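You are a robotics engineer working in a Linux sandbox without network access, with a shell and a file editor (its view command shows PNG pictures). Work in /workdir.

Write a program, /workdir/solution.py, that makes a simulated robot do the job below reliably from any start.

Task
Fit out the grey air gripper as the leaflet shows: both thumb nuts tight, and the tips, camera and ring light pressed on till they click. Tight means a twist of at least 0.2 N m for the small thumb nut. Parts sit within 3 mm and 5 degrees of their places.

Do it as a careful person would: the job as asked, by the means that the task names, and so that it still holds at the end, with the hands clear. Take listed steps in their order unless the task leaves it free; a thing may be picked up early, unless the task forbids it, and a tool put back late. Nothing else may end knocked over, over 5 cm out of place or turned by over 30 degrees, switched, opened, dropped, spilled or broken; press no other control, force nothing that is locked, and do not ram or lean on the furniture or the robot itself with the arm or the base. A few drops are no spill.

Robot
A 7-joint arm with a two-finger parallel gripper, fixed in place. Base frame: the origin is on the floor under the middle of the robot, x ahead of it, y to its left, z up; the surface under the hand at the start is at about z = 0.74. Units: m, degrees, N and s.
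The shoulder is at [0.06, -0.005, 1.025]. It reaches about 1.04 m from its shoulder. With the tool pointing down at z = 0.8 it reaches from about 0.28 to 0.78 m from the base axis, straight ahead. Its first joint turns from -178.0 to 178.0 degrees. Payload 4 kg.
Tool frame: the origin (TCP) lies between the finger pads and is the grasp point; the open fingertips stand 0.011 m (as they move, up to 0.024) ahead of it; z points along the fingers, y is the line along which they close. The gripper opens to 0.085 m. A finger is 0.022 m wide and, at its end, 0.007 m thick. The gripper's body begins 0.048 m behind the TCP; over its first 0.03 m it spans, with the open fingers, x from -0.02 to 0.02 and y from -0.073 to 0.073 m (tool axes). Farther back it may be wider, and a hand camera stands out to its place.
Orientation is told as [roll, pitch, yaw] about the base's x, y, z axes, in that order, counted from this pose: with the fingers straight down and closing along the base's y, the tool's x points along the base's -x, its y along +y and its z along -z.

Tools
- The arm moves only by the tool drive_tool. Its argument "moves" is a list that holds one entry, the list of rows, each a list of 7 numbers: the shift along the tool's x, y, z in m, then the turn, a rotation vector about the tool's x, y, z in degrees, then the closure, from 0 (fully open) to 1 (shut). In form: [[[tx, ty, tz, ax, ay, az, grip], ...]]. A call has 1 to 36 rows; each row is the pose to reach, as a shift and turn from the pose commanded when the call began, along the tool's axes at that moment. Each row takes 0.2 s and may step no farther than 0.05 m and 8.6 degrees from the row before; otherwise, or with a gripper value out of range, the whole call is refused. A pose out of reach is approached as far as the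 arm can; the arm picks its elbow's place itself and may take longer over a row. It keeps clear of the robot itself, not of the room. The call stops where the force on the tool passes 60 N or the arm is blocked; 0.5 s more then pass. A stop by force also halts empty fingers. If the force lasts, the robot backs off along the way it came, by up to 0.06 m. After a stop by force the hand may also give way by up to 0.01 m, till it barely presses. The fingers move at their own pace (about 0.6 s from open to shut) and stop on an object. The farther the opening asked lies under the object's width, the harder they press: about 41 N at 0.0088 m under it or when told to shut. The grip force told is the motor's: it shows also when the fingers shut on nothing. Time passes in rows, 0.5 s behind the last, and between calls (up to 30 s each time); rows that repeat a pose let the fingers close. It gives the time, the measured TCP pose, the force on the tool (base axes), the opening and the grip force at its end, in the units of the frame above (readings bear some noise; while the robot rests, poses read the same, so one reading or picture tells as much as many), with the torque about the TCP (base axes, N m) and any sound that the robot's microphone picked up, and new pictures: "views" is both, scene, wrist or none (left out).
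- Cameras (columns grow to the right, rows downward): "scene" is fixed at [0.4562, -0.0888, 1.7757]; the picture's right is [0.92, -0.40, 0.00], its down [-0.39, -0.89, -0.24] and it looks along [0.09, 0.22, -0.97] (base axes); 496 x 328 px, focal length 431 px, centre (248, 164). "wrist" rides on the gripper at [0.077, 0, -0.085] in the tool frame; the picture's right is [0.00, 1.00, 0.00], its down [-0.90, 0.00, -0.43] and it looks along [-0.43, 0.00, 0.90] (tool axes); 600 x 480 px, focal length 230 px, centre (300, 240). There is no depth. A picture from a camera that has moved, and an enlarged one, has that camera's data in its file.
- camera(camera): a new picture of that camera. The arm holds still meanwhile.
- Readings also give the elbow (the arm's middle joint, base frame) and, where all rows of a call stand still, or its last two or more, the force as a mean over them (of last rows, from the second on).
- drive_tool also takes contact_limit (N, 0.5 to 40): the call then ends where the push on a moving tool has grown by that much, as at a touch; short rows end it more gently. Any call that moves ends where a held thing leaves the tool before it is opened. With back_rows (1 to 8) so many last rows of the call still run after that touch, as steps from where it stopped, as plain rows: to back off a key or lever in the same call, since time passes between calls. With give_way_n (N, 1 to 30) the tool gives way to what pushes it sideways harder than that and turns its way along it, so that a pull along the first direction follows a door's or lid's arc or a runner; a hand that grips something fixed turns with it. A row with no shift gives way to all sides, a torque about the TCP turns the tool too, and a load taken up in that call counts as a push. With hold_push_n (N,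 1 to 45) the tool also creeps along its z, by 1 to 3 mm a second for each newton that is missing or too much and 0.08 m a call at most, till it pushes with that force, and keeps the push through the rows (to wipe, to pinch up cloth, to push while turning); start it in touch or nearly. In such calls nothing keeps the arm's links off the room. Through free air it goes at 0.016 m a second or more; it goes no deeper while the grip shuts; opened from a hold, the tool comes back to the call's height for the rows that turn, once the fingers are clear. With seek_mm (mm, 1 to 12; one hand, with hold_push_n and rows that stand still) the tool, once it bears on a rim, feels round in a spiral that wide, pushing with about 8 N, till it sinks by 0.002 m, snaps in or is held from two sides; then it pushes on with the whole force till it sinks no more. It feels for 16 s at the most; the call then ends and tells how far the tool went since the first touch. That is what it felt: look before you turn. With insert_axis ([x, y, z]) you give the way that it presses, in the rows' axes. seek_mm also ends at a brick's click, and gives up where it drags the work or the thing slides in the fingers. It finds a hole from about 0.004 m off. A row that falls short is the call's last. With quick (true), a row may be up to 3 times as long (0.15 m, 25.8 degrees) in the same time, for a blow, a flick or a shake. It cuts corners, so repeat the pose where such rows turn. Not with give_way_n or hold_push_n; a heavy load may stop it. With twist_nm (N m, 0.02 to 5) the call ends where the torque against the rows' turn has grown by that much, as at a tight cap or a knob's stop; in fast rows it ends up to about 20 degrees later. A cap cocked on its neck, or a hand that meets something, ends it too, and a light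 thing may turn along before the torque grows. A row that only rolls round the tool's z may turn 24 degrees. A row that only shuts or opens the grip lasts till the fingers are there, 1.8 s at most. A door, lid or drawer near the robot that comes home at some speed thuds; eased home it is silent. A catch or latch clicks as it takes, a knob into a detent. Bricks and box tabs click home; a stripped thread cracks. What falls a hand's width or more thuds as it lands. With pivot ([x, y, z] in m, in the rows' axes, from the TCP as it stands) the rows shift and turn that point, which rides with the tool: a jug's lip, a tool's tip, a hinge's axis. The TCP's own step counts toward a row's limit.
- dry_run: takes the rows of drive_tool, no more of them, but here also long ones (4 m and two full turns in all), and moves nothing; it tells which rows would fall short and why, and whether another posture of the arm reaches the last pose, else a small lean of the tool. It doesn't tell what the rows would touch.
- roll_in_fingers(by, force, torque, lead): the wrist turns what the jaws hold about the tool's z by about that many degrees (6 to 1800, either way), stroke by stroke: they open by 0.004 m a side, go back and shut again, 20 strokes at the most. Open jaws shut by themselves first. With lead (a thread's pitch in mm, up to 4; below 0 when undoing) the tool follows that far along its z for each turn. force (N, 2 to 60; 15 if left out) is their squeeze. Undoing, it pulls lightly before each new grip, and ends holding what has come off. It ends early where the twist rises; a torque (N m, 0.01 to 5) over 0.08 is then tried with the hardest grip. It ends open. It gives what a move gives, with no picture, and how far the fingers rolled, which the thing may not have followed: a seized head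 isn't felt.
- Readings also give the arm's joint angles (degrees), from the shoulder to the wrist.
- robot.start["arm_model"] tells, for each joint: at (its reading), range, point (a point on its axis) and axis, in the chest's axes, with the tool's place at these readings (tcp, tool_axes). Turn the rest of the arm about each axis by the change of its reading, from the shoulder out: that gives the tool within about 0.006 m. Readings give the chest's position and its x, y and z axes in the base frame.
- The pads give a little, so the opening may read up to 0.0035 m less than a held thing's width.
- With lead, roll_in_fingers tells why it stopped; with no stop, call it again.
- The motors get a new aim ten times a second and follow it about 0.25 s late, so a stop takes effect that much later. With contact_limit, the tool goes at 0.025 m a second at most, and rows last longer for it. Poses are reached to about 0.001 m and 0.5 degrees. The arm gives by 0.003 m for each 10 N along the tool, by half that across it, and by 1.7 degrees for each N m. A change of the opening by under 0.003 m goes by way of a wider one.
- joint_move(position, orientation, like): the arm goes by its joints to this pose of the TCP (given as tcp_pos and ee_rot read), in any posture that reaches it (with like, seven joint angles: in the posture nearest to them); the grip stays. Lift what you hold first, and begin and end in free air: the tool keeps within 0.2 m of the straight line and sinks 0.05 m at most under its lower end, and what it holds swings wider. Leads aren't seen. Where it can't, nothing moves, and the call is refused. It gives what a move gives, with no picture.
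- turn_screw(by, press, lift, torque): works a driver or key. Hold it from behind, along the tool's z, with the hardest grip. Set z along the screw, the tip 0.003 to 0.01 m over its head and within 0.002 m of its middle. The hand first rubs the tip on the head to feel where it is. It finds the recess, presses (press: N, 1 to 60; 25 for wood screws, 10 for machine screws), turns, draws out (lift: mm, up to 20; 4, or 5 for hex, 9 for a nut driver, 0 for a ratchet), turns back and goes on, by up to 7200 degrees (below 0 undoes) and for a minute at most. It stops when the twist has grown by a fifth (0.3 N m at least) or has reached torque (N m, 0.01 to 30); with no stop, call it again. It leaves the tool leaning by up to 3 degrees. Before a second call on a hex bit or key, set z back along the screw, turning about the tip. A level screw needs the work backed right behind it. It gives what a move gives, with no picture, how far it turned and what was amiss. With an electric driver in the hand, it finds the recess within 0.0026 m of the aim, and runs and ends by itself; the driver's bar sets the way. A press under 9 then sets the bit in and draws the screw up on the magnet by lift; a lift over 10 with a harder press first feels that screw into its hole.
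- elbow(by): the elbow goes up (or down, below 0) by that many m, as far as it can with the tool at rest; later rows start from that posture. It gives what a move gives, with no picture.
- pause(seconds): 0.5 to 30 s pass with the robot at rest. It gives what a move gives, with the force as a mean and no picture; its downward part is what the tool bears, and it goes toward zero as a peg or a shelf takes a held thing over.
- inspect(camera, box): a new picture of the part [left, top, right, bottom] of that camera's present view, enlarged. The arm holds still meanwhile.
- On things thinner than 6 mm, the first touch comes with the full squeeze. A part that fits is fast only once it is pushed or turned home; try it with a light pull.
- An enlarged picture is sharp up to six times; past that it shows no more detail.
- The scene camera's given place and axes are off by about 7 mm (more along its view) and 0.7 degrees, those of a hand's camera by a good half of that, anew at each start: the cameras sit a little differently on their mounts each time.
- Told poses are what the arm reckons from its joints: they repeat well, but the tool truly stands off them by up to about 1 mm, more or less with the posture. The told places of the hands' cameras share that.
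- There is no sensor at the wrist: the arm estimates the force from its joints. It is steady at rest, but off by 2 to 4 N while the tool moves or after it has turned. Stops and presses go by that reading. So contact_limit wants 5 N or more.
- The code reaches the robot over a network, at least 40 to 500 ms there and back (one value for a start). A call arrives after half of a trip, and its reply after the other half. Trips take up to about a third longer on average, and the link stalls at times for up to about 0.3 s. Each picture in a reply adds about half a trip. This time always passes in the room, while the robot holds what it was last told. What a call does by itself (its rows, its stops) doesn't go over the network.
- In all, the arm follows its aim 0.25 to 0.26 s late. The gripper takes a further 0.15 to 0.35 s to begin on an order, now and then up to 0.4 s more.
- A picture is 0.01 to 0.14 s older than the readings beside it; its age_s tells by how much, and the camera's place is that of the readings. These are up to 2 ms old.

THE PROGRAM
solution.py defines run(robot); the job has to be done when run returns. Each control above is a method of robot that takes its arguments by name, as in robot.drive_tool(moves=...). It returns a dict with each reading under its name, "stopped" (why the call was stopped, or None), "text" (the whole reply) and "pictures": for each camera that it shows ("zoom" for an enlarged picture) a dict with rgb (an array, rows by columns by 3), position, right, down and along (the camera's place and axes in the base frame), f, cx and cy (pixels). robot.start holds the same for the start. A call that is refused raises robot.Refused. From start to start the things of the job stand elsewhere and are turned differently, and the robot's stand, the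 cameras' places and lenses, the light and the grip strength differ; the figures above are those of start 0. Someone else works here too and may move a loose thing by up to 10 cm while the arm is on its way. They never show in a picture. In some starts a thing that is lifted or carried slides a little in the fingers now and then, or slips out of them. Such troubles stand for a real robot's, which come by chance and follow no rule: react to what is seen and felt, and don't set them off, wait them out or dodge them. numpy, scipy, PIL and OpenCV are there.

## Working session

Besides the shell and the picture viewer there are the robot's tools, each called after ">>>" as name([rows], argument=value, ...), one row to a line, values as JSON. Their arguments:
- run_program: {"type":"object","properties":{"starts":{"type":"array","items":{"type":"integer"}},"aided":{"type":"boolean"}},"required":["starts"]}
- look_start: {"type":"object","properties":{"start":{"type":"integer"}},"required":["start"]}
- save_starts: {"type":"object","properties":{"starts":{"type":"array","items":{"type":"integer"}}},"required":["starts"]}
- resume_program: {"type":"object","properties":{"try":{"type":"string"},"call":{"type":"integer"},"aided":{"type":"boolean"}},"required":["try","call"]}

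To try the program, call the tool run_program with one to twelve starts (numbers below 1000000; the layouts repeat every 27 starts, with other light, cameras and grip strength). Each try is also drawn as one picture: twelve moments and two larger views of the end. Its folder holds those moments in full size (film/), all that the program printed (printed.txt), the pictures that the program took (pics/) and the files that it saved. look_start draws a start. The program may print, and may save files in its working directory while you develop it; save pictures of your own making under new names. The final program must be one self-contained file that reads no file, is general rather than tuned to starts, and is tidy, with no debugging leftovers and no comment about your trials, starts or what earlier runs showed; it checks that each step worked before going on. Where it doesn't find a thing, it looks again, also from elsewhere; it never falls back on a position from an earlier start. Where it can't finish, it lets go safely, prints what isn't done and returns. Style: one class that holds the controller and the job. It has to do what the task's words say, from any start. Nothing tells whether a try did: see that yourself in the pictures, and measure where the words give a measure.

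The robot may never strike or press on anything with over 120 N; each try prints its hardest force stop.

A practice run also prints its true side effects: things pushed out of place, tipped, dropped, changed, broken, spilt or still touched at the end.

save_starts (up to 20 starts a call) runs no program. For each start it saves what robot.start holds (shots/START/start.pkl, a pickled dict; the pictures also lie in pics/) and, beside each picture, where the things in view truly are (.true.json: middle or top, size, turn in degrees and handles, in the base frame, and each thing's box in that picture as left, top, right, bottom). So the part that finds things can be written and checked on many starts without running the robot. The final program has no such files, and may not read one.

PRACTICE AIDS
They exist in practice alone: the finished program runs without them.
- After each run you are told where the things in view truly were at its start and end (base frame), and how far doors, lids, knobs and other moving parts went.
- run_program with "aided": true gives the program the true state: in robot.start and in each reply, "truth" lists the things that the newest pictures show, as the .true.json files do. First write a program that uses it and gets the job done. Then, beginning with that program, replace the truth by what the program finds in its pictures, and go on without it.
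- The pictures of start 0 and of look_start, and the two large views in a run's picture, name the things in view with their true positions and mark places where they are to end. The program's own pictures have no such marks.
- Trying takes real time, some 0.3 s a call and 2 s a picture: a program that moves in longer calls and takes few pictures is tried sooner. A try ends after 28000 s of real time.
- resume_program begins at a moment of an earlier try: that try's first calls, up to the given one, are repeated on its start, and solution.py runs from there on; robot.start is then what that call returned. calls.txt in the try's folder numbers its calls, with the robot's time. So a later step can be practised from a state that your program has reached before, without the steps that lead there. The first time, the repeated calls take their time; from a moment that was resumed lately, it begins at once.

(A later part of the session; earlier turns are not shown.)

```bash
cd /workdir && ls src dev && wc -l src/*.py && cat src/e_plan.py
```

```text
dev:
Pall.pkl
Pbody.pkl
base.py
bias.py
devtail.py
dims.py
dims_all.py
dims_body.py
e1.py
e2.py
e3.py
e4.py
e5.py
e6.py
e7.py
gaps.py
layouts.pkl
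lib.py
mkresume.py
nutyaw.py
show.py
slips.py
state.py
sub.py
t.py
t2.py
t_body.py
t_lying.py
t_parts.py
t_plan.py
t_shove.py
tri.py
v.py
x1.py
x2.py
x_drop.py

src:
a_geom.py
b_models.py
c_fit.py
d_see.py
e_plan.py
f_job.py
  159 src/a_geom.py
  162 src/b_models.py
   88 src/c_fit.py
  301 src/d_see.py
  410 src/e_plan.py
  734 src/f_job.py
 1854 total
# ---------------------------------------------------------------------------- planning

OVER_PARTS = TABLE + 82.0
FINGER_ROOM = 10
HOVER = 18.0
AMPLE = 6.0
RULED_OUT = 100.0


def middle_of(part):
    return apply(part.pose, part.kind.bulk.middle)


def arm_at(T):
    """The places of the elbow and the wrist, with the elbow up."""
    wrist = T[:3, 3] - WRIST_BEHIND * T[:3, 2]
    span = length(wrist - SHOULDER)
    out = (wrist - SHOULDER) / span
    along = (UPPER_ARM ** 2 - FOREARM ** 2 + span ** 2) / (2 * span)
    up = UP - out * out[2]
    return SHOULDER + along * out + up / length(up) * np.sqrt(max(UPPER_ARM ** 2 - along ** 2, 0)), wrist


def wrist_bend(T):
    """The tool's axes in those of the forearm, which has z along it and x upward."""
    elbow, wrist = arm_at(T)
    z = (wrist - elbow) / length(wrist - elbow)
    y = np.array([wrist[1] - SHOULDER[1], SHOULDER[0] - wrist[0], 0]) / length((wrist - SHOULDER)[:2])
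    return np.array([np.cross(y, z), y, z]) @ T[:3, :3]


def roll_of(T):
    """How far the hand is twisted on the forearm."""
    bend = wrist_bend(T)
    return bearing((bend[0, 0] + bend[1, 1], bend[0, 1] - bend[1, 0]))


def with_roll(T, roll):
    return T @ level(0, 0, 0, roll_of(T) - roll)


def within_reach(T, reach=WRIST_REACH):
    """The pose, drawn in level toward the shoulder and with the wrist bent less, as far as need be."""
    span = T[:3, 3] - WRIST_BEHIND * T[:3, 2] - SHOULDER
    share = np.sqrt(max(reach ** 2 - span[2] ** 2, 1)) / length(span[:2])
    T = pose(span * (1, 1, 0) * min(share - 1, 0)) @ T
    elbow, wrist = arm_at(T)
    cosine = T[:3, 2] @ (wrist - elbow) / FOREARM
    if cosine > np.cos(np.radians(WRIST_BEND + 1)):
        return T
    axis = np.cross(T[:3, 2], wrist - elbow) @ T[:3, :3]
    return within_reach(T @ pose(turn=axis / length(axis) * (np.degrees(np.arccos(cosine)) - WRIST_BEND) / 2), reach)


def beyond(excess):
    """The cost of breaking a limit by that much."""
    return RULED_OUT + 10 * excess if excess > 0 else 0


def strain(T):
    """The cost of the arm's posture: joints near their ends, or a wrist that is straight or bent sideways."""
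    up, side, ahead = wrist_bend(T)[:, 2]
    span = length(arm_at(T)[1] - SHOULDER)
    last_joint = abs(roll_of(T) - bearing((max(-up, 0.5), side)))
    return (0.04 * max(last_joint - 110, 0) + 0.15 * max(last_joint - 150, 0) + 0.04 * max(span - 685, 0)
            + 5 * max(0.35 + up, 0) + beyond(span - WRIST_REACH - 0.1) + beyond(270 - span) + beyond(last_joint - 174)
            + beyond(100 * (np.cos(np.radians(WRIST_BEND)) - ahead)) + beyond(100 * (abs(side) - 0.2 - 2.5 * abs(up))))


def clearance(movers, T, obstacles, enough=AMPLE):
    """The gap between what rides on the tool at T and the obstacles, all (shape, pose); no more than enough."""
    gap = enough
    middles = np.array([apply(P, thing.middle) for thing, P in obstacles])
    for mover, M in movers:
        back = inverse(T @ M)
        for away, (thing, P) in zip(distance(mover, apply(back, middles)), obstacles):
            if away - thing.radius < gap:
                for one, other, S in ((thing, mover, back @ P), (mover, thing, inverse(back @ P))):
                    points = apply(S, one.points)
                    points = points[((points > other.low - enough) & (points < other.high + enough)).all(1)]
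                    if len(points):
                        gap = min(gap, distance(other, points).min())
    return gap


def path_clearance(movers, path, obstacles, enough=AMPLE):
    gap = enough
    for T in path:
        gap = clearance(movers, T, obstacles, gap)
        if gap < 1:
            break
    return gap


def squeeze(gap):
    """The cost of passing things with so small a gap."""
    return 20 / max(gap, 1.3) - 20 / AMPLE + beyond(1.3 - gap)


def blindness(T, points, obstacles):
    """The cost of having these points hidden from the hand's camera."""
    lost = behind(obstacles, apply(T, HAND_EYE), points)
    return 6 * lost.mean() + 20 * (lost.mean() > 0.7)


def line(A, B, step, turn=7.5):
    """The poses after A on the straight way to B."""
    shift, spin = (inverse(A) @ B)[:3, 3], turn_of(inverse(A) @ B)
    count = int(max(length(shift) / step, length(spin) / turn)) + 1
    return [A @ pose(shift * k / count, spin * k / count) for k in range(1, count + 1)]


def climb(T, height, step):
    """The poses after T on the way up to that height, within reach."""
    return [within_reach(P) for P in line(T, raised(T, max(height - T[2, 3], 0)), step)]


def swing(A, B, step):
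    """The poses after A on a way to B on which the last joint turns evenly, and so stays off its ends."""
    axis = np.cross(A[:3, 2], B[:3, 2])
    lean = axis / max(length(axis), 1e-9) * angle_between(A[:3, 2], B[:3, 2])
    rolls = roll_of(A), roll_of(B)
    count = int(max(apart(A, B) / step, turn_between(A, B) / 8)) + 1
    while True:
        path = []
        for share in np.linspace(0, 1, count + 1):
            T = pose(turn=lean * share) @ A
            T[:3, 3] = A[:3, 3] + share * (B[:3, 3] - A[:3, 3])
            path.append(with_roll(within_reach(T), np.interp(share, (0, 1), rolls)))
        worst = max(map(turn_between, path, path[1:]))
        if worst < 8.2 or count > 150:
            return path[1:]
        count = int(count * worst / 8) + 1


def crossing(A, B, movers, obstacles):
    """The lowest height at which the tool gets from over A to over B with room to spare, or None."""
    height = max(T[2, 3] + max(OVER_PARTS - lowest(movers, T), 0) for T in (A, B))
    room = np.clip(apart(A, B) + 2 * turn_between(A, B), 1.2, 18)
    for height in height + np.arange(0, 300, 20):
        start, end = (within_reach(raised(T, height - T[2, 3])) for T in (A, B))
        if all(clearance(movers, T, obstacles, room) >= room for T in swing(start, end, 15)):
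            return height
    return None


def cheapest(trials):
    """The result, with its cost, of a trial that is about the cheapest; or None.

    A trial is (cost, steps). Its steps yield further costs and last the result; they run only while it may still win.
    """
    queue = [(cost, number, steps) for number, (cost, steps) in enumerate(trials)]
    heapq.heapify(queue)
    while queue and queue[0][0] < RULED_OUT:
        cost, number, steps = queue[0]
        for step in steps:
            if isinstance(step, Record):
                step.cost = cost
                return step
            cost += step
            if cost > queue[0][0] + 0.5:
                break
        heapq.heapreplace(queue, (cost, number, steps))
    return None


def way_out(T, movers, obstacles, sidesteps):
    """The best way up from T: one of the sidesteps, then a climb."""
    def steps(sidestep):
        corner = within_reach(pose(sidestep) @ T)
        yield beyond(strain(corner) - RULED_OUT)
        yield 0.5 * squeeze(path_clearance(movers, [corner] + climb(corner, TABLE + 210, 12), obstacles))
        yield from (beyond(least - clearance(movers, P, obstacles)) for P in line(T, corner, 5))
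        yield Record(sidestep=corner[:3, 3] - T[:3, 3])

    least = min(clearance(movers, T, obstacles) - 0.4, 2)
    return cheapest((0.03 * length(sidestep), steps(sidestep)) for sidestep in sidesteps)


def hand(opening):
    return [(hand_shape(round(opening)), np.eye(4))]


def hold_at(grip, yaw, tilt, shift, bite):
    """The tool's pose in a part's frame, and its cost. The bite is the share of the grip line that the pads pass."""
    frame = level(*grip.spots.mean(0), yaw) @ POINTING_DOWN @ pose(turn=(0, tilt, 0)) @ pose((shift, 0, 0))
    across, _, along = apply(inverse(frame), grip.spots).T
    depth = along.min() + bite * (np.ptp(along) + 2)
    borne = grip.span * np.mean(np.clip(np.min([10.5 - np.abs(across), depth - along, along - depth + 36], 0), 0, 1))
    share = min(borne / min(grip.span, 28), 1)
    return Record(pose=frame @ pose((0, 0, depth - tip_ahead(grip.width))), width=grip.width,
                  cost=grip.cost + 7 * (1 - share) ** 2 + 0.2 * abs(shift) + beyond(4 - borne))


@functools.lru_cache(None)
def usual_holds(name):
    return [hold for kind in KINDS if kind.name == name for grip in kind.grips
            for choice in itertools.product(grip.bearings, [-7, 7, *range(-180, 180, 15)], (0, -4, 4, -7.5, 7.5),
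                                            (0.3, 0.45, 0.6, 0.72, 0.85, 1))
            if (hold := hold_at(grip, *choice)).cost < RULED_OUT]


def lean_cost(T):
    lean = np.degrees(np.arccos(np.clip(-T[2, 2], -1, 1)))
    return 0.02 * lean + 0.0006 * lean ** 2 + beyond(lean - 66)


def plan_placing(kind, width, hold, places, obstacles, now=None):
    """Which of the places suits a part when the tool has the pose hold in the part's frame; or None."""
    def steps(place, T):
        hover = raised(T, kind.entry + HOVER)
        yield strain(T) + beyond(strain(hover) - RULED_OUT)
        yield beyond(TABLE + (1.4 if now is None else -3) - lowest(hand(width), T))
        yield 0.5 * squeeze(clearance(hand(width), T, obstacles))
        yield squeeze(path_clearance(hand(width + FINGER_ROOM), [raised(T, by) for by in (0, 12, 30, 55)], obstacles))
        yield 0.1 * blindness(hover, apply(place.pose, [UP * (kind.entry + 1)]), obstacles)
        yield Record(place=place, tool=T, hover=hover)

    def first_cost(T):
        return lean_cost(T) + (0 if now is None else 0.008 * turn_between(now, T) + 0.001 * apart(now, T))

    return cheapest((first_cost(place.pose @ hold), steps(place, place.pose @ hold)) for place in places)


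def usual_grasps(part, worst):
    """(hold, opening, tool pose) for those of the usual holds that shut level and cost less than worst."""
    for hold, spin in itertools.product(usual_holds(part.kind.name), part.kind.spins):
        T = part.pose @ spin @ hold.pose
        if abs(T[2, 1]) < 0.1 and T[2, 2] < -0.4 and hold.cost + lean_cost(T) < worst:
            yield hold, hold.width + FINGER_ROOM, T


def cramped_grasps(part, obstacles):
    """(hold, opening, tool pose) that are bred for the room round this part; the hand may also lean sideways."""
    def grasp(x, grip, yaw):
        hold = hold_at(grip, yaw + x[0], *x[1:4])
        pads = pose((0, 0, tip_ahead(grip.width)))
        return hold, grip.width + 7, part.pose @ hold.pose @ pads @ pose(turn=(x[4], 0, 0)) @ inverse(pads)

    def cost(*choice):
        hold, opening, T = grasp(*choice)
        gap = min(clearance(hand(opening), P, obstacles) for P in (T, within_reach(T @ pose((0, 0, -25)))))
        return (hold.cost + lean_cost(T) + strain(T) + squeeze(gap) + 20 * abs(T[2, 1])
                + beyond(TABLE + 1.6 - lowest(hand(opening) + hand(hold.width), T)))

    tilts = (-65, 65) if part.pose[2, 2] > 0.9 else (-180, 180)
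    for grip in part.kind.grips:
        anyhow = part.kind.spin == ANY_SPIN or len(grip.bearings) > 2
        for yaw in range(0, 360, 90) if anyhow or part.kind.spin == 90 else grip.bearings:
            bounds = [(-45, 45) if anyhow else (-4, 4), tilts, (-8, 8), (0.2, 1), (-8, 8)]
            bred = differential_evolution(cost, bounds, (grip, yaw), maxiter=25, popsize=6, polish=False, seed=0,
                                          x0=(0, 0, 0, 0.5, 0))
            yield from (grasp(x, grip, yaw) for x in bred.population)


def way_in(T, opening, part, obstacles):
    """How the hand gets down to T beside a part: from a hover, by way of a sidestep; or None."""
    backs = [-T[:3, 2], *(side * np.cross(T[:3, 1], UP) for side in (1, -1))]
    sidesteps = [3 * UP] + [3 * UP + back * by for back in backs for by in (15, 30, 50)]
    if way := way_out(T, hand(opening), obstacles, sidesteps):
        corner, top = pose(way.sidestep) @ T, apply(part.pose, part.kind.bulk.corners)[:, 2].max()
        way.hover = within_reach(raised(corner, max(max(OVER_PARTS, top + 12) - lowest(hand(opening), corner), 0)))
    return way


def plan_picking(part, grasps, places, obstacles, now):
    """The best of the grasps by which a part can leave the table and go to one of the places; or None."""
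    kind, placings = part.kind, {}
    sideways = [apply(level(0, 0, 3, yaw), (by, 0, 0)) for yaw in range(0, 360, 30) for by in (10, 25, 50)]

    def steps(hold, opening, T):
        shut = hand(hold.width)
        yield strain(T)
        yield beyond(TABLE + 1.4 - lowest(shut, T))
        room = clearance(hand(opening), T, obstacles)
        yield squeeze(room)
        yield beyond(-0.3 - clearance(shut, hold.pose, [(kind.bulk, np.eye(4))], 1))
        key = hold.pose.tobytes()
        if key not in placings:
            placings[key] = plan_placing(kind, hold.width, hold.pose, places, obstacles)
        yield placings[key].cost if placings[key] else RULED_OUT
        coming = way_in(T, opening, part, obstacles)
        yield coming.cost if coming else RULED_OUT
        yield blindness(coming.hover, apply(part.pose, kind.bulk.points[::4]), obstacles)
        leaving = way_out(T, shut + [(kind.bulk, inverse(hold.pose))], obstacles,
                          [3 * UP, 25 * UP, coming.sidestep] + sideways)
        yield leaving.cost if leaving else RULED_OUT
        yield Record(tool=T, hold=hold, opening=opening, coming=coming, leaving=leaving, room=room, places=places)

    return cheapest((hold.cost + lean_cost(T) + 20 * abs(T[2, 1]) + 0.006 * turn_between(now, T),
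                     steps(hold, opening, T)) for hold, opening, T in grasps)


def room_at(spot, obstacles):
    """How far a spot on the table is from the things that stand on it or hang over it."""
    column = [(*spot[:2], TABLE + z) for z in (15, 57)]
    return min(distance(thing, apply(inverse(P), column)).min() for thing, P in obstacles)


def swept(centres, radius, points, stroke):
    """Where discs on the table end up when these points sweep along the stroke."""
    for shift in np.linspace((0, 0), stroke, int(length(stroke)) + 1):
        ways = centres[:, None] - shift - points
        nearest = ways[np.arange(len(centres)), length(ways).argmin(1)]
        centres = centres + nearest * np.maximum(radius / length(nearest) - 1, 0)[:, None]
    return centres


def plan_shoving(part, obstacles):
    """How the shut fingers can shove a hemmed-in part, taken as a disc, to where there is more room; or None."""
    corners, spot = apply(part.pose, part.kind.bulk.corners), middle_of(part)[:2]
    radius = ConvexHull(corners[:, :2]).area / (2 * np.pi)
    shut, skin = hand(0), np.vstack([hand_shape(0).points, hand_shape(0).corners])
    fingertips = skin[skin[:, 2] > 0]

    def crowding(place):
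        return max(45 + radius - room_at(place, obstacles), 0) + 0.3 * max(length(place - SHOULDER[:2]) - 650, 0)

    def ploughing(T):
        points = apply(T, fingertips)
        return points[points[:, 2] <= max(corners[:, 2].max() - 3, points[:, 2].min()), :2]

    def touch(heading, lean_x, lean_y, roll):
        """The pose, just over the table, in which the fingers touch the part from behind."""
        T = pose(turn=(lean_x, lean_y, 0)) @ level(0, 0, 0, bearing(spot) - roll) @ POINTING_DOWN
        T, ahead = raised(T, TABLE + 1.6 - apply(T, fingertips)[:, 2].min()), level(0, 0, 0, heading)[:2, 0]
        return level(*spot - radius * ahead - max(ploughing(T), key=ahead.dot), 0) @ T

    def cost(x):
        path = [pose(apply(level(0, 0, 0, x[0]), (by, 0, 0))) @ touch(*x) for by in (-3, 6)]
        gap = min(clearance(shut, T, obstacles) for T in path)
        return 0.05 * (max(map(strain, path)) + lean_cost(path[0])) + max(TABLE + 1.6 - lowest(shut, path[0]), 0) - gap

    def shoves(x):
        for slant, aside in itertools.product(range(-40, 41, 20), (-7, -2, 0, 2, 7)):
            way, beside = level(0, 0, 0, x[0] + slant)[:3, :2].T
            start = T = pose(aside * beside - 4 * way) @ touch(*x)
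            places, gap = spot + np.outer((-1, 1), beside[:2]), clearance(shut, T, obstacles)
            while gap > 1.3 and strain(T) < RULED_OUT and apart(T, start) < 80:
                yield Record(tool=start, end=T, opening=0, room=gap, crowded=max(map(crowding, places)), places=places)
                places, T = swept(places, radius, ploughing(T), 6 * way[:2]), pose(6 * way) @ T
                gap = clearance(shut, T, obstacles, gap)

    def steps(shove):
        yield beyond(shove.crowded + 4 - crowding(spot)) + beyond(TABLE + 1.4 - lowest(shut, shove.tool))
        yield beyond(1 - clearance(shut, shove.tool, [(part.kind.bulk, part.pose)]))
        shove.coming = way_in(shove.tool, 0, part, obstacles + [(part.kind.bulk, part.pose)])
        yield shove.coming.cost if shove.coming else RULED_OUT
        shove.was = crowding(spot)  #DEV
        yield shove

    trials = []
    for heading in range(0, 360, 30):
        if min(crowding(apply(level(*spot, 0, heading), (by, 0, 0))[:2]) for by in (15, 40, 70)) < crowding(spot) - 4:
            bounds = [(heading - 15, heading + 15), (-68, 68), (-68, 68), (-180, 180)]
            bred = differential_evolution(cost, bounds, maxiter=40, popsize=8, polish=False, seed=0)
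            print(bred.fun, bred.x)  #DEV
            trials += [(shove.crowded + squeeze(shove.room), steps(shove)) for shove in shoves(bred.x)]
    return cheapest(trials)


def roomy_spot(near, obstacles):
    """A spot on the table in easy reach, with room all round it; the first obstacle is the body."""
    spots = apply(obstacles[0][1], [(x, y, 0) for x in range(-280, 281, 40) for y in range(-240, 1, 40)])
    return min((spot for spot in spots if 400 < length((spot - SHOULDER)[:2]) < 640),
               key=lambda spot: max(110 - room_at(spot, obstacles), 0) + 0.1 * length(spot - near))


def table_places(kind, spot, rests):
    return [Record(pose=level(*spot[:2], 0, bearing(spot - SHOULDER) + yaw) @ rest @ level(0, 0, 0, spin), seat=None)
            for rest in rests for spin in range(0, 360, max(kind.spin, 180)) for yaw in range(0, 360, 30)]


def stopovers(part, obstacles):
    """Lists of places on the table that bring the part nearer to standing upright and free, the best list first.

    A part that lies across the arm's reach, with its top away from the body, is the easiest to stand up.
    """
    kind, spot = part.kind, roomy_spot(part.pose[:3, 3], obstacles)
    yield table_places(kind, spot, [kind.rests[int(part.pose[2, 2] < -0.9)]])
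    if part.pose[2, 2] < 0.9:
        places = table_places(kind, spot, [max(kind.rests, key=lambda rest: rest[2, :3] @ part.pose[2, :3])])
        across = np.cross(UP, spot - SHOULDER) / length((spot - SHOULDER)[:2])
        across *= np.sign(across @ (spot - obstacles[0][1][:3, 3]))
        best = max(place.pose[:3, 2] @ across for place in places)
        if part.pose[:3, 2] @ across < best - 0.1 or length((part.pose[:3, 3] - spot)[:2]) > 20:
            yield [place for place in places if place.pose[:3, 2] @ across > best - 0.01]


def plan_transfer(part, places, obstacles, now):
    """How to take a part straight to one of the places, or else to a free spot for a better hold; or None."""
    plan = plan_picking(part, usual_grasps(part, 3.6), places, obstacles, now) if places else None
    for bred in (False, True):
        if plan is None or plan.cost > (11 if bred else 6):
            grasps = list(cramped_grasps(part, obstacles) if bred else usual_grasps(part, RULED_OUT))
            others = (plan_picking(part, grasps, stopover, obstacles, now) for stopover in stopovers(part, obstacles))
            other = next(filter(None, others), None)
            if other and (plan is None or other.cost + 3 * (plan.places is places) < plan.cost):
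                plan = other
    return plan


def pose_change(kind, old, new):
    """The least motion that takes a part from the old pose to one that looks like the new."""
    yaw = bearing((inverse(new) @ old)[:, 0])
    if kind.spin != ANY_SPIN:
        yaw -= wrap(yaw, kind.spin)
    return new @ level(0, 0, 0, yaw) @ inverse(old)
```

```bash
cd /workdir && cat src/f_job.py | head -480
```

```text
# ---------------------------------------------------------------------------- the job

SURVEY_HEIGHT, OVER_LEAFLET = TABLE + 330, TABLE + 380
STROKE = 112.0
TIGHT, NUT_TORQUE = 0.2, 0.35
NUT_RADIUS = 12.8
TIME_ALLOWED = 2400.0
SETBACKS_ALLOWED, SETBACKS_IN_A_ROW = 20, 7
LOOKOUTS = [(0, -100, 120), (0, 60, 40), (0, 60, -40), (0, -100, -120), (-280, 0, -90), (-250, -250, -60),
            (0, -300, 0), (250, -250, 60), (280, 0, 90)]
NUDGES = [(0, 0), (0, 0), (1.3, 0), (-1.3, 0), (0, 1.2), (0, -1.2), (2.6, 0), (-2.6, 0)]


def viewpoint(spot, height, roll, aside=0.0):
    """A pose of the tool at that height from which its camera sees the spot, clear of the fingers."""
    T = with_roll(level(*spot[:2], height) @ POINTING_DOWN, roll)
    return within_reach(T @ pose((0.2 * (height - HAND_EYE[2] - spot[2]) - HAND_EYE[0], aside, 0)), EASY_REACH)


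def offset(part, other):
    """How far the middles of two parts are apart."""
    return length(middle_of(part) - middle_of(other))


class Fitter:
    """Controls the arm and fits out the gripper. A step that fails raises RuntimeError and is tried anew."""

    def __init__(self, robot):
        self.robot = robot
        self.catches = 0
        self.read(robot.start)
        self.aim, self.opening = self.tool, FULL_OPENING
        self.mount = inverse(self.tool) @ told_camera(robot.start["pictures"]["wrist"])
        self.first_view = self.wrist_view(robot.start["pictures"]["wrist"])
        self.table = table_colour(self.first_view)
        self.body = self.leaflet = self.held = None
        self.loose, self.seats = [], leaflet_seats()
        self.surveyed = self.finished = False
        self.free_force = self.force

    # ------------------------------------------------------------------ moving

    def read(self, reply):
        """Notes the readings, and counts the catches that hold: each snaps as it takes and pops as it lets go."""
        self.reply = reply
        turn = Rotation.from_euler("xyz", reply["ee_rot"], degrees=True).as_rotvec(degrees=True)
        self.tool = pose(1000 * np.array(reply["tcp_pos"]), turn) @ POINTING_DOWN
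        self.width, self.force = 1000 * reply["grip_width"], np.array(reply["force"])
        heard = str(reply.get("heard"))
        self.catches += heard.count("snap") + heard.count("click") - heard.count("pop")

    def drive(self, path, openings=None, touching=False, **options):
        """Runs the poses as rows and tells whether they were cut short.

        Rows count from the commanded pose. In free air that is where the tool is; in touch it has to be reckoned.
        """
        rows = list(zip(path, openings or itertools.repeat(self.opening)))
        while rows:
            batch = list(itertools.takewhile(lambda row: turn_between(self.aim, row[0]) < 165, rows[:36]))
            rows, back = rows[len(batch):], inverse(self.aim)
            moves = [np.r_[(back @ T)[:3, 3] / 1000, turn_of(back @ T), 1 - opening / FULL_OPENING].tolist()
                     for T, opening in batch]
            self.read(self.robot.drive_tool(moves=[moves], **options))
            self.aim, self.opening = batch[-1]
            stopped = self.reply["stopped"]
            if not touching or "now the measured one" in str(stopped):
                self.aim = self.tool
            elif stopped:
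                self.aim = raised(self.aim, self.tool[2, 3] - self.aim[2, 3])
            if self.held and not self.grips(self.held.width):
                self.note_slip()
            if stopped:
                return True
        return False

    def note_slip(self):
        """The held part has slipped: once the fingers rest, it is either gone or hangs by its thin end."""
        kind, T = self.held.kind, self.tool @ self.held.pose
        self.held = None
        self.drive([self.aim] * 3, touching=True)
        if self.width > 3:
            sag = apply(T, kind.bulk.corners)[:, 2].max() - lowest(hand(self.width), self.tool)
            self.held = Record(kind=kind, width=self.width, pose=inverse(self.tool) @ raised(T, -sag))
        raise RuntimeError(f"the {kind.name} slipped")

    def follow(self, path, **options):
        """Runs a path through free air to its end."""
        if self.drive(path + path[-1:], **options):
            raise RuntimeError(f"the arm was stopped: {self.reply['stopped']}")
        if apart(self.tool, path[-1]) > 4 or turn_between(self.tool, path[-1]) > 3:
            raise RuntimeError("the arm fell short of a pose")

    def move(self, T, step=10.0, **options):
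        self.follow(line(self.aim, T, step), **options)

    def set_fingers(self, opening):
        self.drive([self.aim], [opening], touching=True)

    def grips(self, width):
        return -4 < self.width - width < 2

    def riders(self):
        """What moves with the tool, as (shape, pose in the tool's frame)."""
        return hand(self.width) + ([(self.held.kind.bulk, self.held.pose)] if self.held else [])

    def straighten(self):
        """Brings the arm back into its plain posture if the wrist has flipped over or the elbow has sagged."""
        if self.reply["joint angles"][5] < 0:
            self.drive(climb(self.aim, OVER_LEAFLET, 15))
            with contextlib.suppress(self.robot.Refused):
                self.unwind(within_reach(with_roll(pose(self.aim[:3, 3]) @ POINTING_DOWN, 0)))
            log("unflipped", self.reply["joint angles"])  #DEV
        elif length(1000 * np.array(self.reply["elbow"]) - arm_at(self.tool)[0]) > 150:
            self.read(self.robot.elbow(by=0.3))
            log("elbow", self.reply["joint angles"])  #DEV
            self.aim = self.tool

    def travel(self, T):
        """Goes up, across and down to T, the slower the less room there is."""
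        if wrist_bend(self.tool)[0, 2] < -0.3:
            self.straighten()
        riders, obstacles = self.riders(), self.obstacles()
        height = crossing(self.aim, T, riders, obstacles)
        if height is None:
            raise RuntimeError("there is no free way")

        def leg(end):
            room = path_clearance(riders, climb(end, height, 15), obstacles, 12)
            return climb(end, height, np.clip(3 * room, 10, 35)) if height > end[2, 3] + 1 else [end]

        up, down = leg(self.aim), leg(T)
        self.follow(up + up[-1:] * (len(up) > 1) + swing(up[-1], down[-1], 35 if self.held else 45))
        if apart(down[-1], T) > 1:
            self.follow(down[-2::-1] + [T])

    def unwind(self, T):
        """Goes to T by the joints, into the plain posture with the elbow up."""
        like = [bearing(arm_at(T)[1] - SHOULDER), 45, 0, 70, 0, 65, roll_of(T)]
        angles = Rotation.from_matrix((T @ POINTING_DOWN)[:3, :3]).as_euler("xyz", degrees=True)
        self.read(self.robot.joint_move(position=(T[:3, 3] / 1000).tolist(), orientation=angles.tolist(),
                                        like=np.array(like).tolist()))
        self.aim = self.tool

    # ------------------------------------------------------------------ looking

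    def wrist_view(self, picture):
        return make_view(picture, self.tool @ self.mount, [(hand_shape(round(self.width), False), inverse(self.mount))])

    def look(self):
        return self.wrist_view(self.robot.camera(camera="wrist")["pictures"]["wrist"])

    def look_closely(self, things, margin=8.0):
        """An enlarged picture of these (shape, pose)."""
        points = apply(inverse(self.tool @ self.mount), np.vstack([apply(T, thing.corners) for thing, T in things]))
        pixels, whole = project(self.first_view, points), np.array(self.first_view.rgb.shape[1::-1])
        needed = np.ptp(pixels, axis=0) + 2 * margin * self.first_view.f / points[:, 2].mean()
        size = np.round(whole * np.clip(np.ceil(120 * (needed / whole).max()), 20, 120) / 120)
        corner = np.round(np.clip((pixels.min(0) + pixels.max(0) - size) / 2, 0, whole - size))
        reply = self.robot.inspect(camera="wrist", box=np.r_[corner, corner + size].astype(int).tolist())
        return self.wrist_view(reply["pictures"]["zoom"])

    def fixed_things(self, but=None):
        things = [(BODY_BULK, self.body), (LEAFLET_BULK, self.leaflet)]
        things += [(seat.kind.bulk, seat.pose) for seat in self.seats if seat is not but]
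        return [(thing, T) for thing, T in things if T is not None]

    def obstacles(self, but=None):
        return self.fixed_things(but) + [(part.kind.bulk, part.pose) for part in self.loose if part is not but]

    def find_body(self):
        """Finds the gripper's body and the leaflet roughly, from high up; gives the last wide picture."""
        picture = self.robot.start["pictures"]["scene"]
        camera = told_camera(picture)
        scene = make_view(picture, camera, [(hand_shape(round(self.width)), inverse(camera) @ self.tool)])
        views = [scene, self.first_view]
        look_for = functools.partial(find_large_thing, colour=is_grey, thing=BODY_BULK, surround=BODY_SURROUND,
                                     heights=(0, 52, 80), widest=170)
        spots = [look_for(views, around=(400, 0), radius=950, yaws=range(0, 360, 10))[:3, 3]]
        spots += [apply(level(*SHOULDER[:2], TABLE, yaw), (560, 0, 0)) for yaw in (0, 25, 50, 75, -25, -50, -75)]
        roll = 125 * np.sign(self.reply["joint angles"][-1] or 1)
        for spot in spots:
            self.unwind(viewpoint(spot, SURVEY_HEIGHT, roll))
            views.append(self.look())
            guess = look_for(views[-1:], around=spot, radius=330, yaws=range(0, 360, 6))
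            guesses = [guess @ level(0, y, 0, yaw) for yaw in (0, 180) for y in (-20, -7, 7)]
            self.body, share = settle([self.look_closely([(BODY_BULK, guess)], 30)], BODY, guesses,
                                      (10, 10, 0, 0, 0, 5), (16, 12, 8, 5, 3, 3))
            log("body", self.body[:2, 3], bearing(self.body[:, 0]), share)  #DEV
            if share > 0.4:
                self.leaflet, share = find_leaflet(views, self.body)
                log("leaflet", self.leaflet[:2, 3], bearing(self.leaflet[:, 0]), share)  #DEV
                return views[-1]
        raise RuntimeError("the gripper's body was not found")

    def survey(self):
        """Goes round the body to measure it and the camera's mount, and to find the parts."""
        wide, close = [self.first_view, self.find_body()], []
        side = np.sign(roll_of(self.tool))
        for roll, height in ((125, 210), (45, 300), (-45, 210), (-125, 300)):
            T = viewpoint(self.body[:3, 3], TABLE + height, side * roll)
            self.travel(within_reach(T @ pose((20, -50 * np.sign(side * roll), 0)), EASY_REACH))
            wide.append(self.look())
            close.append(self.look_closely([(BODY_BULK, self.body)], 15))
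        mount, self.body, shares = calibrate(close, self.mount, self.body)
        log("calib", self.body[:2, 3], bearing(self.body[:, 0]), mount[:3, 3] - HAND_EYE, turn_of(inverse(NOMINAL_MOUNT) @ mount), shares)  #DEV
        if shares.min() < 0.5:
            raise RuntimeError("the gripper's body could not be measured")
        for view in wide:
            view.camera = view.camera @ inverse(self.mount) @ mount
            view.screens = [(screen, inverse(mount)) for screen, _ in view.screens]
        self.mount, self.table = mount, np.median([table_colour(view) for view in wide], axis=0)
        self.leaflet, share = find_leaflet(wide, self.body)
        log("leaflet", self.leaflet[:2, 3], bearing(self.leaflet[:, 0]), share)  #DEV
        for view in wide:
            self.note_parts(view)
        self.surveyed = True
        for part in self.loose: log(" ", part.kind.name, part.pose[:3, 3], turn_of(part.pose), part.dev)  #DEV

    def note_parts(self, view):
        """Brings the list of loose parts up to date from a wide picture.

        A sighting isn't sure if it is faint, or in line with the assembly, since the part may then lie on that.
        """
        sightings = [(part.score, part) for part in self.loose
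                     if part.stray or not is_missing(view, self.table, part, self.obstacles(part))]
        strays = [(part.kind.bulk, part.pose) for part in self.loose if part.stray]
        for part in spot_parts(view, self.table, self.body, self.fixed_things() + strays):
            part.score -= 0.0005 * apart(view.camera, part.pose)
            in_line = behind(self.fixed_things(), view.camera[:3, 3], [middle_of(part)], 12).any()
            part.sure = part.score > 0.38 and not in_line
            sightings.append((part.score + 0.1, part))
        self.loose = []
        for _, part in sorted(sightings, key=first, reverse=True):
            kind, alike = part.kind, self.known(part.kind)
            twin = next((other for other in alike if offset(other, part) < 0.5 * kind.bulk.radius + 5), None)
            is_spare = len(alike) >= len(self.free_seats(kind))
            overlaps = clearance([(kind.bulk, np.eye(4))], part.pose, self.obstacles()) < -3
            if twin:
                twin.sure = twin.sure or part.sure
            elif part.score > 0.55 or not (is_spare or overlaps):
                self.loose.append(part)

    def look_from(self, spot, height, roll, aside=0.0):
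        """A wide picture of the spot, from that height or as much higher as the hand needs."""
        poses = (viewpoint(spot, z, roll, aside) for z in itertools.count(height, 20))
        self.travel(next(T for T in poses if clearance(hand(FULL_OPENING), T, self.obstacles(), 25) >= 25))
        if self.opening < FULL_OPENING:
            self.set_fingers(FULL_OPENING)
        return self.look()

    def known(self, kind):
        """The loose parts of this kind, the best to take first."""
        return sorted((part for part in self.loose if part.kind is kind),
                      key=lambda part: (not part.stray, part.score < 0.3, apart(part.pose, self.body)))

    def forget(self, kind):
        self.loose = [part for part in self.loose if part.kind is not kind]

    def search(self, kind):
        """Looks from more and more places till each part of this kind is clearly seen, wherever it lies."""
        spots = [(np.r_[self.tool[:2, 3], TABLE], np.clip(roll_of(self.tool), -120, 120))]
        spots += [(apply(self.body, (x, y, 0)), roll) for x, y, roll in LOOKOUTS]
        spots += [(apply(level(*SHOULDER[:2], TABLE, bearing(self.body[:3, 3] - SHOULDER) + yaw), (700, 0, 0)), 0)
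                  for yaw in (40, 75, 0, -40, -75)]
        views, examined = [], []
        for spot, roll in spots:
            if sum(part.sure for part in self.known(kind)) >= len(self.free_seats(kind)):
                return
            views.append(self.look_from(spot, TABLE + 280, roll))
            self.note_parts(views[-1])
            if kind is RING:
                points = [self.seat_pose(seat)[:3, 3] + 10 * UP for seat in self.free_seats(kind) if len(views) > 4]
            else:
                alike = [seat for seat in self.seats if seat.kind is kind and seat.pose is not None]
                alike += [part for part in self.known(kind) if part.sure]
                points = stray_points(views, self.table, kind, [(kind.bulk, part.pose) for part in alike]
                                      + [(LEAFLET_FACE, self.leaflet), (AIR_FITTINGS, self.body)])
            points = [point for point in points if all(length(point - other) > 25 for other in examined)]
            if points and len(examined) < 4:
                examined.append(points[0])
                self.examine(kind, points[0])

    def examine(self, kind, point):
        """Looks from all sides for a part that lies anyhow about this point, and notes it if it is there."""
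        wide, close = [], []
        for roll, aside in ((45, -110), (45, 110), (0, 0), (-45, 110), (-45, -110)):
            wide.append(self.look_from(point, max(point[2] + 100, TABLE + 130), roll, aside))
            close.append(self.look_closely([(kind.bulk, pose(point - kind.bulk.middle))], 0.7 * kind.bulk.radius + 4))
        self.loose = [part for part in self.loose if part.kind is not kind or part.sure]
        seat = min(self.free_seats(kind), key=lambda seat: length(self.seat_pose(seat)[:3, 3] - point))
        home, others = self.seat_pose(seat), self.obstacles()
        guesses = stray_poses(wide, self.table, kind, point, others)
        guesses += [raised(home, by) for by in (0, 5, 10, 15) if length(home[:3, 3] - point) < 40]
        T, share = settle(close, kind.shape, guesses, (3, 3, 3, 12, 12, 12), (5, 4, 3, 2, 1.5, 1, 0.7), others)
        log("  stray", apply(inverse(self.body), point), apply(inverse(self.body) @ T, kind.bulk.middle), angle_between(T[:3, 2], UP), share)  #DEV
        if share < 0.6:
            return
        if apart(T, home) < 2 and turn_between(pose_change(kind, home, T), np.eye(4)) < 4:
            seat.pose = home
        else:
            self.loose.append(Record(kind=kind, pose=T, score=2.0, sure=True, stray=True))

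    def measure_part(self, old):
        """Looks closely at a loose part from where the hand is; gives it anew, or None if it isn't there."""
        kind = old.kind
        self.loose = [part for part in self.loose if part is not old]
        if old.stray:
            old.pose, share = refine([self.look_closely([(kind.bulk, old.pose)])], kind.shape, old.pose,
                                     (1, 1, 0.3, 0, 0, 0), (2, 1.5, 1, 0.7), self.obstacles())
            log("  stray again", share)  #DEV
            if share < 0.5:
                return None
            self.loose.append(old)
            return old
        self.note_parts(self.look())
        part = min((part for part in self.loose if part.kind is kind and offset(part, old) < 25),
                   key=lambda part: offset(part, old), default=old)
        view = self.look_closely([(kind.bulk, part.pose), (kind.bulk, old.pose)])
        others = self.obstacles(part)
        T, share = refine([view], kind.shape, part.pose, (2, 2, 0, 0, 0, 4), (2.5, 1.5, 1, 0.7), others)
        log("  part", T[:3, 3], turn_of(T), share, part is old or part.dev)  #DEV
        if share < 0.93 or T[2, 2] < 0.9:
            rivals = [refine([view], kind.shape, guess, (3, 3, 0, 0, 0, 10), (4, 3, 2, 1.5, 1, 0.7), others)
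                      for guess in [old.pose] + part.rivals]
            T, share = max((T, share), *rivals, key=lambda fit: evidence(view, kind.shape, *fit, others))
            log("  rival", T[:3, 3], turn_of(T), share)  #DEV
        if part is old:
            if share < 0.65:
                return None
            self.loose.append(old)
        part.pose = T
        return part

    def measure_held(self, view):
        """Finds how the part sits in the fingers, whose pads let it slide and swivel but keep it square."""
        kind, expected = self.held.kind, self.tool @ self.held.pose
        pads = self.tool @ pose((0, 0, tip_ahead(self.width) - 6))
        fit = functools.partial(settle, [view], kind.shape, frame=pads)
        T, share = fit([expected], (1, 1, 0.4, 0, 2, 0), (2.5, 1.5, 1, 0.7, 0.5))
        log("  held", (inverse(self.tool) @ T)[:3, 3] - self.held.pose[:3, 3], turn_of(inverse(self.tool) @ T @ inverse(self.held.pose)), share)  #DEV
        if share < 0.6:
            guesses = [raised(pads @ pose((x, 0, 0), (0, tilt, 0)) @ inverse(pads) @ expected, z)
                       for x in (-4, 0, 4) for z in (3, -2, -7) for tilt in (-15, 0, 15)]
            T, share = fit(guesses + [expected], (2, 1, 2, 0.5, 8, 0), (4, 3, 2, 1, 0.7, 0.5))
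            log("  held again", (inverse(self.tool) @ T)[:3, 3] - self.held.pose[:3, 3], turn_of(inverse(self.tool) @ T @ inverse(self.held.pose)), share)  #DEV
        if share < 0.45:
            raise RuntimeError(f"the {kind.name} can't be made out in the fingers")
        self.held.pose = inverse(self.tool) @ T

    def measure_seat(self, view, seat):
        """Where the seat is as seen from here, by the edges of what it is on."""
        held = [(self.held.kind.bulk, self.tool @ self.held.pose)] if self.held else []
        if seat.host:
            thing, T, others = seat.host.kind.shape, seat.host.pose, self.obstacles(seat.host)
        else:
            thing, T, others = BODY, self.body, self.obstacles()[1:]
        seen, share = refine([view], thing, T, (0.7, 0.7, 0.2, 0, 0, 0.5), (2, 1.2, 0.8, 0.6), others + held,
                             pose((T @ seat.local)[:3, 3]))
        log("  seat", (seen @ seat.local - T @ seat.local)[:3, 3], turn_of(seen @ inverse(T))[2], share)  #DEV
        return (seen if share > 0.5 else T) @ seat.local

    def check_seated(self, seat, expected):
        """Looks for a part on its seat, and notes its pose there."""
        view = self.look_closely([(seat.kind.bulk, expected)])
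        if seat.kind is NUT:
            guesses, play = [raised(expected, by) for by in (0, 2.5, -2.5)], (0.3, 0.3, 3, 0, 0, 0)
        else:
            guesses, play = [expected], (0.6, 0.6, 0, 0, 0, 1.5 * (seat.kind.spin != ANY_SPIN))
        T, share = settle([view], seat.kind.shape, guesses, play, (2, 1.2, 0.8, 0.6), self.obstacles(seat))
        log("  seated", (T - expected)[:3, 3], turn_of(T @ inverse(expected))[2], share)  #DEV
        seat.pose = T if share > 0.5 else None
        if seat.pose is None:
            raise RuntimeError(f"the {seat.kind.name} is not on its seat")

    def check_all(self):
        """Measures every fitted part from two sides. What is off its place, or may have popped, is due again."""
        views = []
        for x in (-110, 110):
            self.travel(viewpoint(apply(self.body, (x, -80, 0)), TABLE + 250, 0))
            view = self.look_closely([(seat.kind.bulk, seat.pose) for seat in self.seats])
            seen, share = refine([view], BODY, self.body, (1, 1, 1, 0, 0, 0.5), (2, 1.5, 1), self.obstacles()[1:])
            log("final body", (seen - self.body)[:3, 3], share)  #DEV
            view.camera = self.body @ inverse(seen) @ view.camera
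            views.append(view)
        pressed = [seat for seat in self.seats if seat.kind.snaps]
        doubtful = pressed * (self.catches < len(pressed))
        for seat in self.seats:
            home = self.body @ (seat.host.local if seat.host else np.eye(4)) @ seat.local
            home = raised(home, -THREAD_LENGTH * (seat.kind is NUT))
            play = (1.5, 1.5, 3, 0, 0, 0) if seat.kind.spin == ANY_SPIN else (1.5, 1.5, 0, 0, 0, 3)
            T, share = refine(views, seat.kind.shape, home, play, (3, 2, 1.5, 1), self.obstacles(seat))
            log("final", seat.kind.name, (T - home)[:3, 3], turn_between(T, home), share)  #DEV
            if share < 0.35 or apart(T, home) > 3 or turn_between(T, home) > 5:
                doubtful.append(seat)
        for seat in doubtful:
            next((guest for guest in self.seats if guest.host is seat), seat).fast = False
        self.catches, self.finished = len(pressed), not doubtful
        if doubtful:
            raise RuntimeError(f"the {doubtful[0].kind.name} may not be home")

    # ------------------------------------------------------------------ handling parts

    def seat_pose(self, seat):
        return (seat.host.pose if seat.host else self.body) @ seat.local

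    def free_seats(self, kind):
        return [seat for seat in self.seats if seat.kind is kind and seat.pose is None]

    def choose(self, kind):
        """A part to take next and the plan for it: one of this kind, or else a neighbour that is in its way."""
        parts = self.known(kind)
        places = [Record(seat=seat, spin=spin, pose=self.seat_pose(seat) @ spin)
                  for seat in self.free_seats(kind) for spin in kind.spins]
        for part in parts + [other for other in self.loose if other.kind is not kind and offset(other, parts[0]) < 90]:
            plan = plan_transfer(part, places * (part.kind is kind), self.obstacles(part), self.tool)
            if plan:
                return part, plan
        self.forget(kind)
        raise RuntimeError(f"the hand can't get at the {kind.name}")

    def close_in(self, kind):
        """Hovers over the next part to take; gives it with the plan, or None if it isn't as the plan needs it."""
        planned, plan = self.choose(kind)
        log("pick", planned.kind.name, planned.pose[:3, 3], "cost", plan.cost, "w", plan.hold.width, "lean", angle_between(plan.tool[:3, 2], -UP), "roll", roll_of(plan.tool), "room", plan.room, plan.way_in, plan.way_out, "direct" if plan.places[0].seat else "REGRASP")  #DEV
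        if self.opening > plan.opening:
            self.set_fingers(plan.opening)
        self.travel(plan.hover)
        expected, part = planned.pose, self.measure_part(planned)
        if not part:
            return None
        T = pose_change(part.kind, expected, part.pose) @ plan.tool
        if (apart(T, plan.tool) > min(plan.room, 3) or turn_between(T, plan.tool) > 4
                or clearance(hand(plan.opening), T, self.obstacles(part)) < 0.6 * plan.room):
            return None
        plan.tool = T
        return part, plan

    def pick(self, part, plan):
        """Takes up the part that the hand hovers over."""
        T = plan.tool
        if self.opening != plan.opening:
            self.set_fingers(plan.opening)
        corner = pose(plan.way_in) @ T
        down = climb(corner, self.aim[2, 3], 8)[::-1]
        self.follow(line(self.aim, down[0], 8) + down[1:] + [corner], contact_limit=10)
        self.move(T, 3, contact_limit=10)
        miss = inverse(self.tool) @ T
        in_hand = pose(miss[:3, 3] * (1, 0, 1), turn_of(miss) * (0, 1, 0)) @ inverse(plan.hold.pose)
        self.set_fingers(0)
        log("  grip", self.width, (self.tool - T)[:3, 3], self.reply["force"])  #DEV
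        self.loose = [other for other in self.loose if other is not part]
        if not self.grips(plan.hold.width):
            self.set_fingers(plan.opening)
            self.move(corner, 5)
            raise RuntimeError(f"the fingers missed the {part.kind.name}")
        self.held = Record(kind=part.kind, width=plan.hold.width, pose=in_hand)
        corner = pose(plan.way_out) @ T
        self.follow(line(self.aim, raised(T, 2), 4) + line(raised(T, 2), corner, 5) + [corner]
                    + climb(corner, corner[2, 3] + 30, 10))

    def hover_over(self, places):
        """Carries the held part over the best of the places and measures its hold; gives the plan and the picture."""
        kind = self.held.kind
        for _ in range(3):
            placing = plan_placing(kind, self.held.width, inverse(self.held.pose), places, self.obstacles(), self.tool)
            if not placing:
                break
            self.travel(placing.hover)
            poses = self.tool @ self.held.pose, raised(placing.place.pose, -8)
            view = self.look_closely([(kind.bulk, T) for T in poses], 14)
            self.measure_held(view)
            T = placing.place.pose @ inverse(self.held.pose)
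            if apart(T, placing.tool) < 2.5 and turn_between(T, placing.tool) < 3:
                return placing, view
        raise RuntimeError(f"the {kind.name} sits badly in the fingers")

    def lower(self, T, entry):
        """Lowers the tool toward T till it, or what it holds, bears; gives how far it stays over T."""
        self.move(raised(T, entry + 3), 8, contact_limit=8)
        self.free_force = self.force
```

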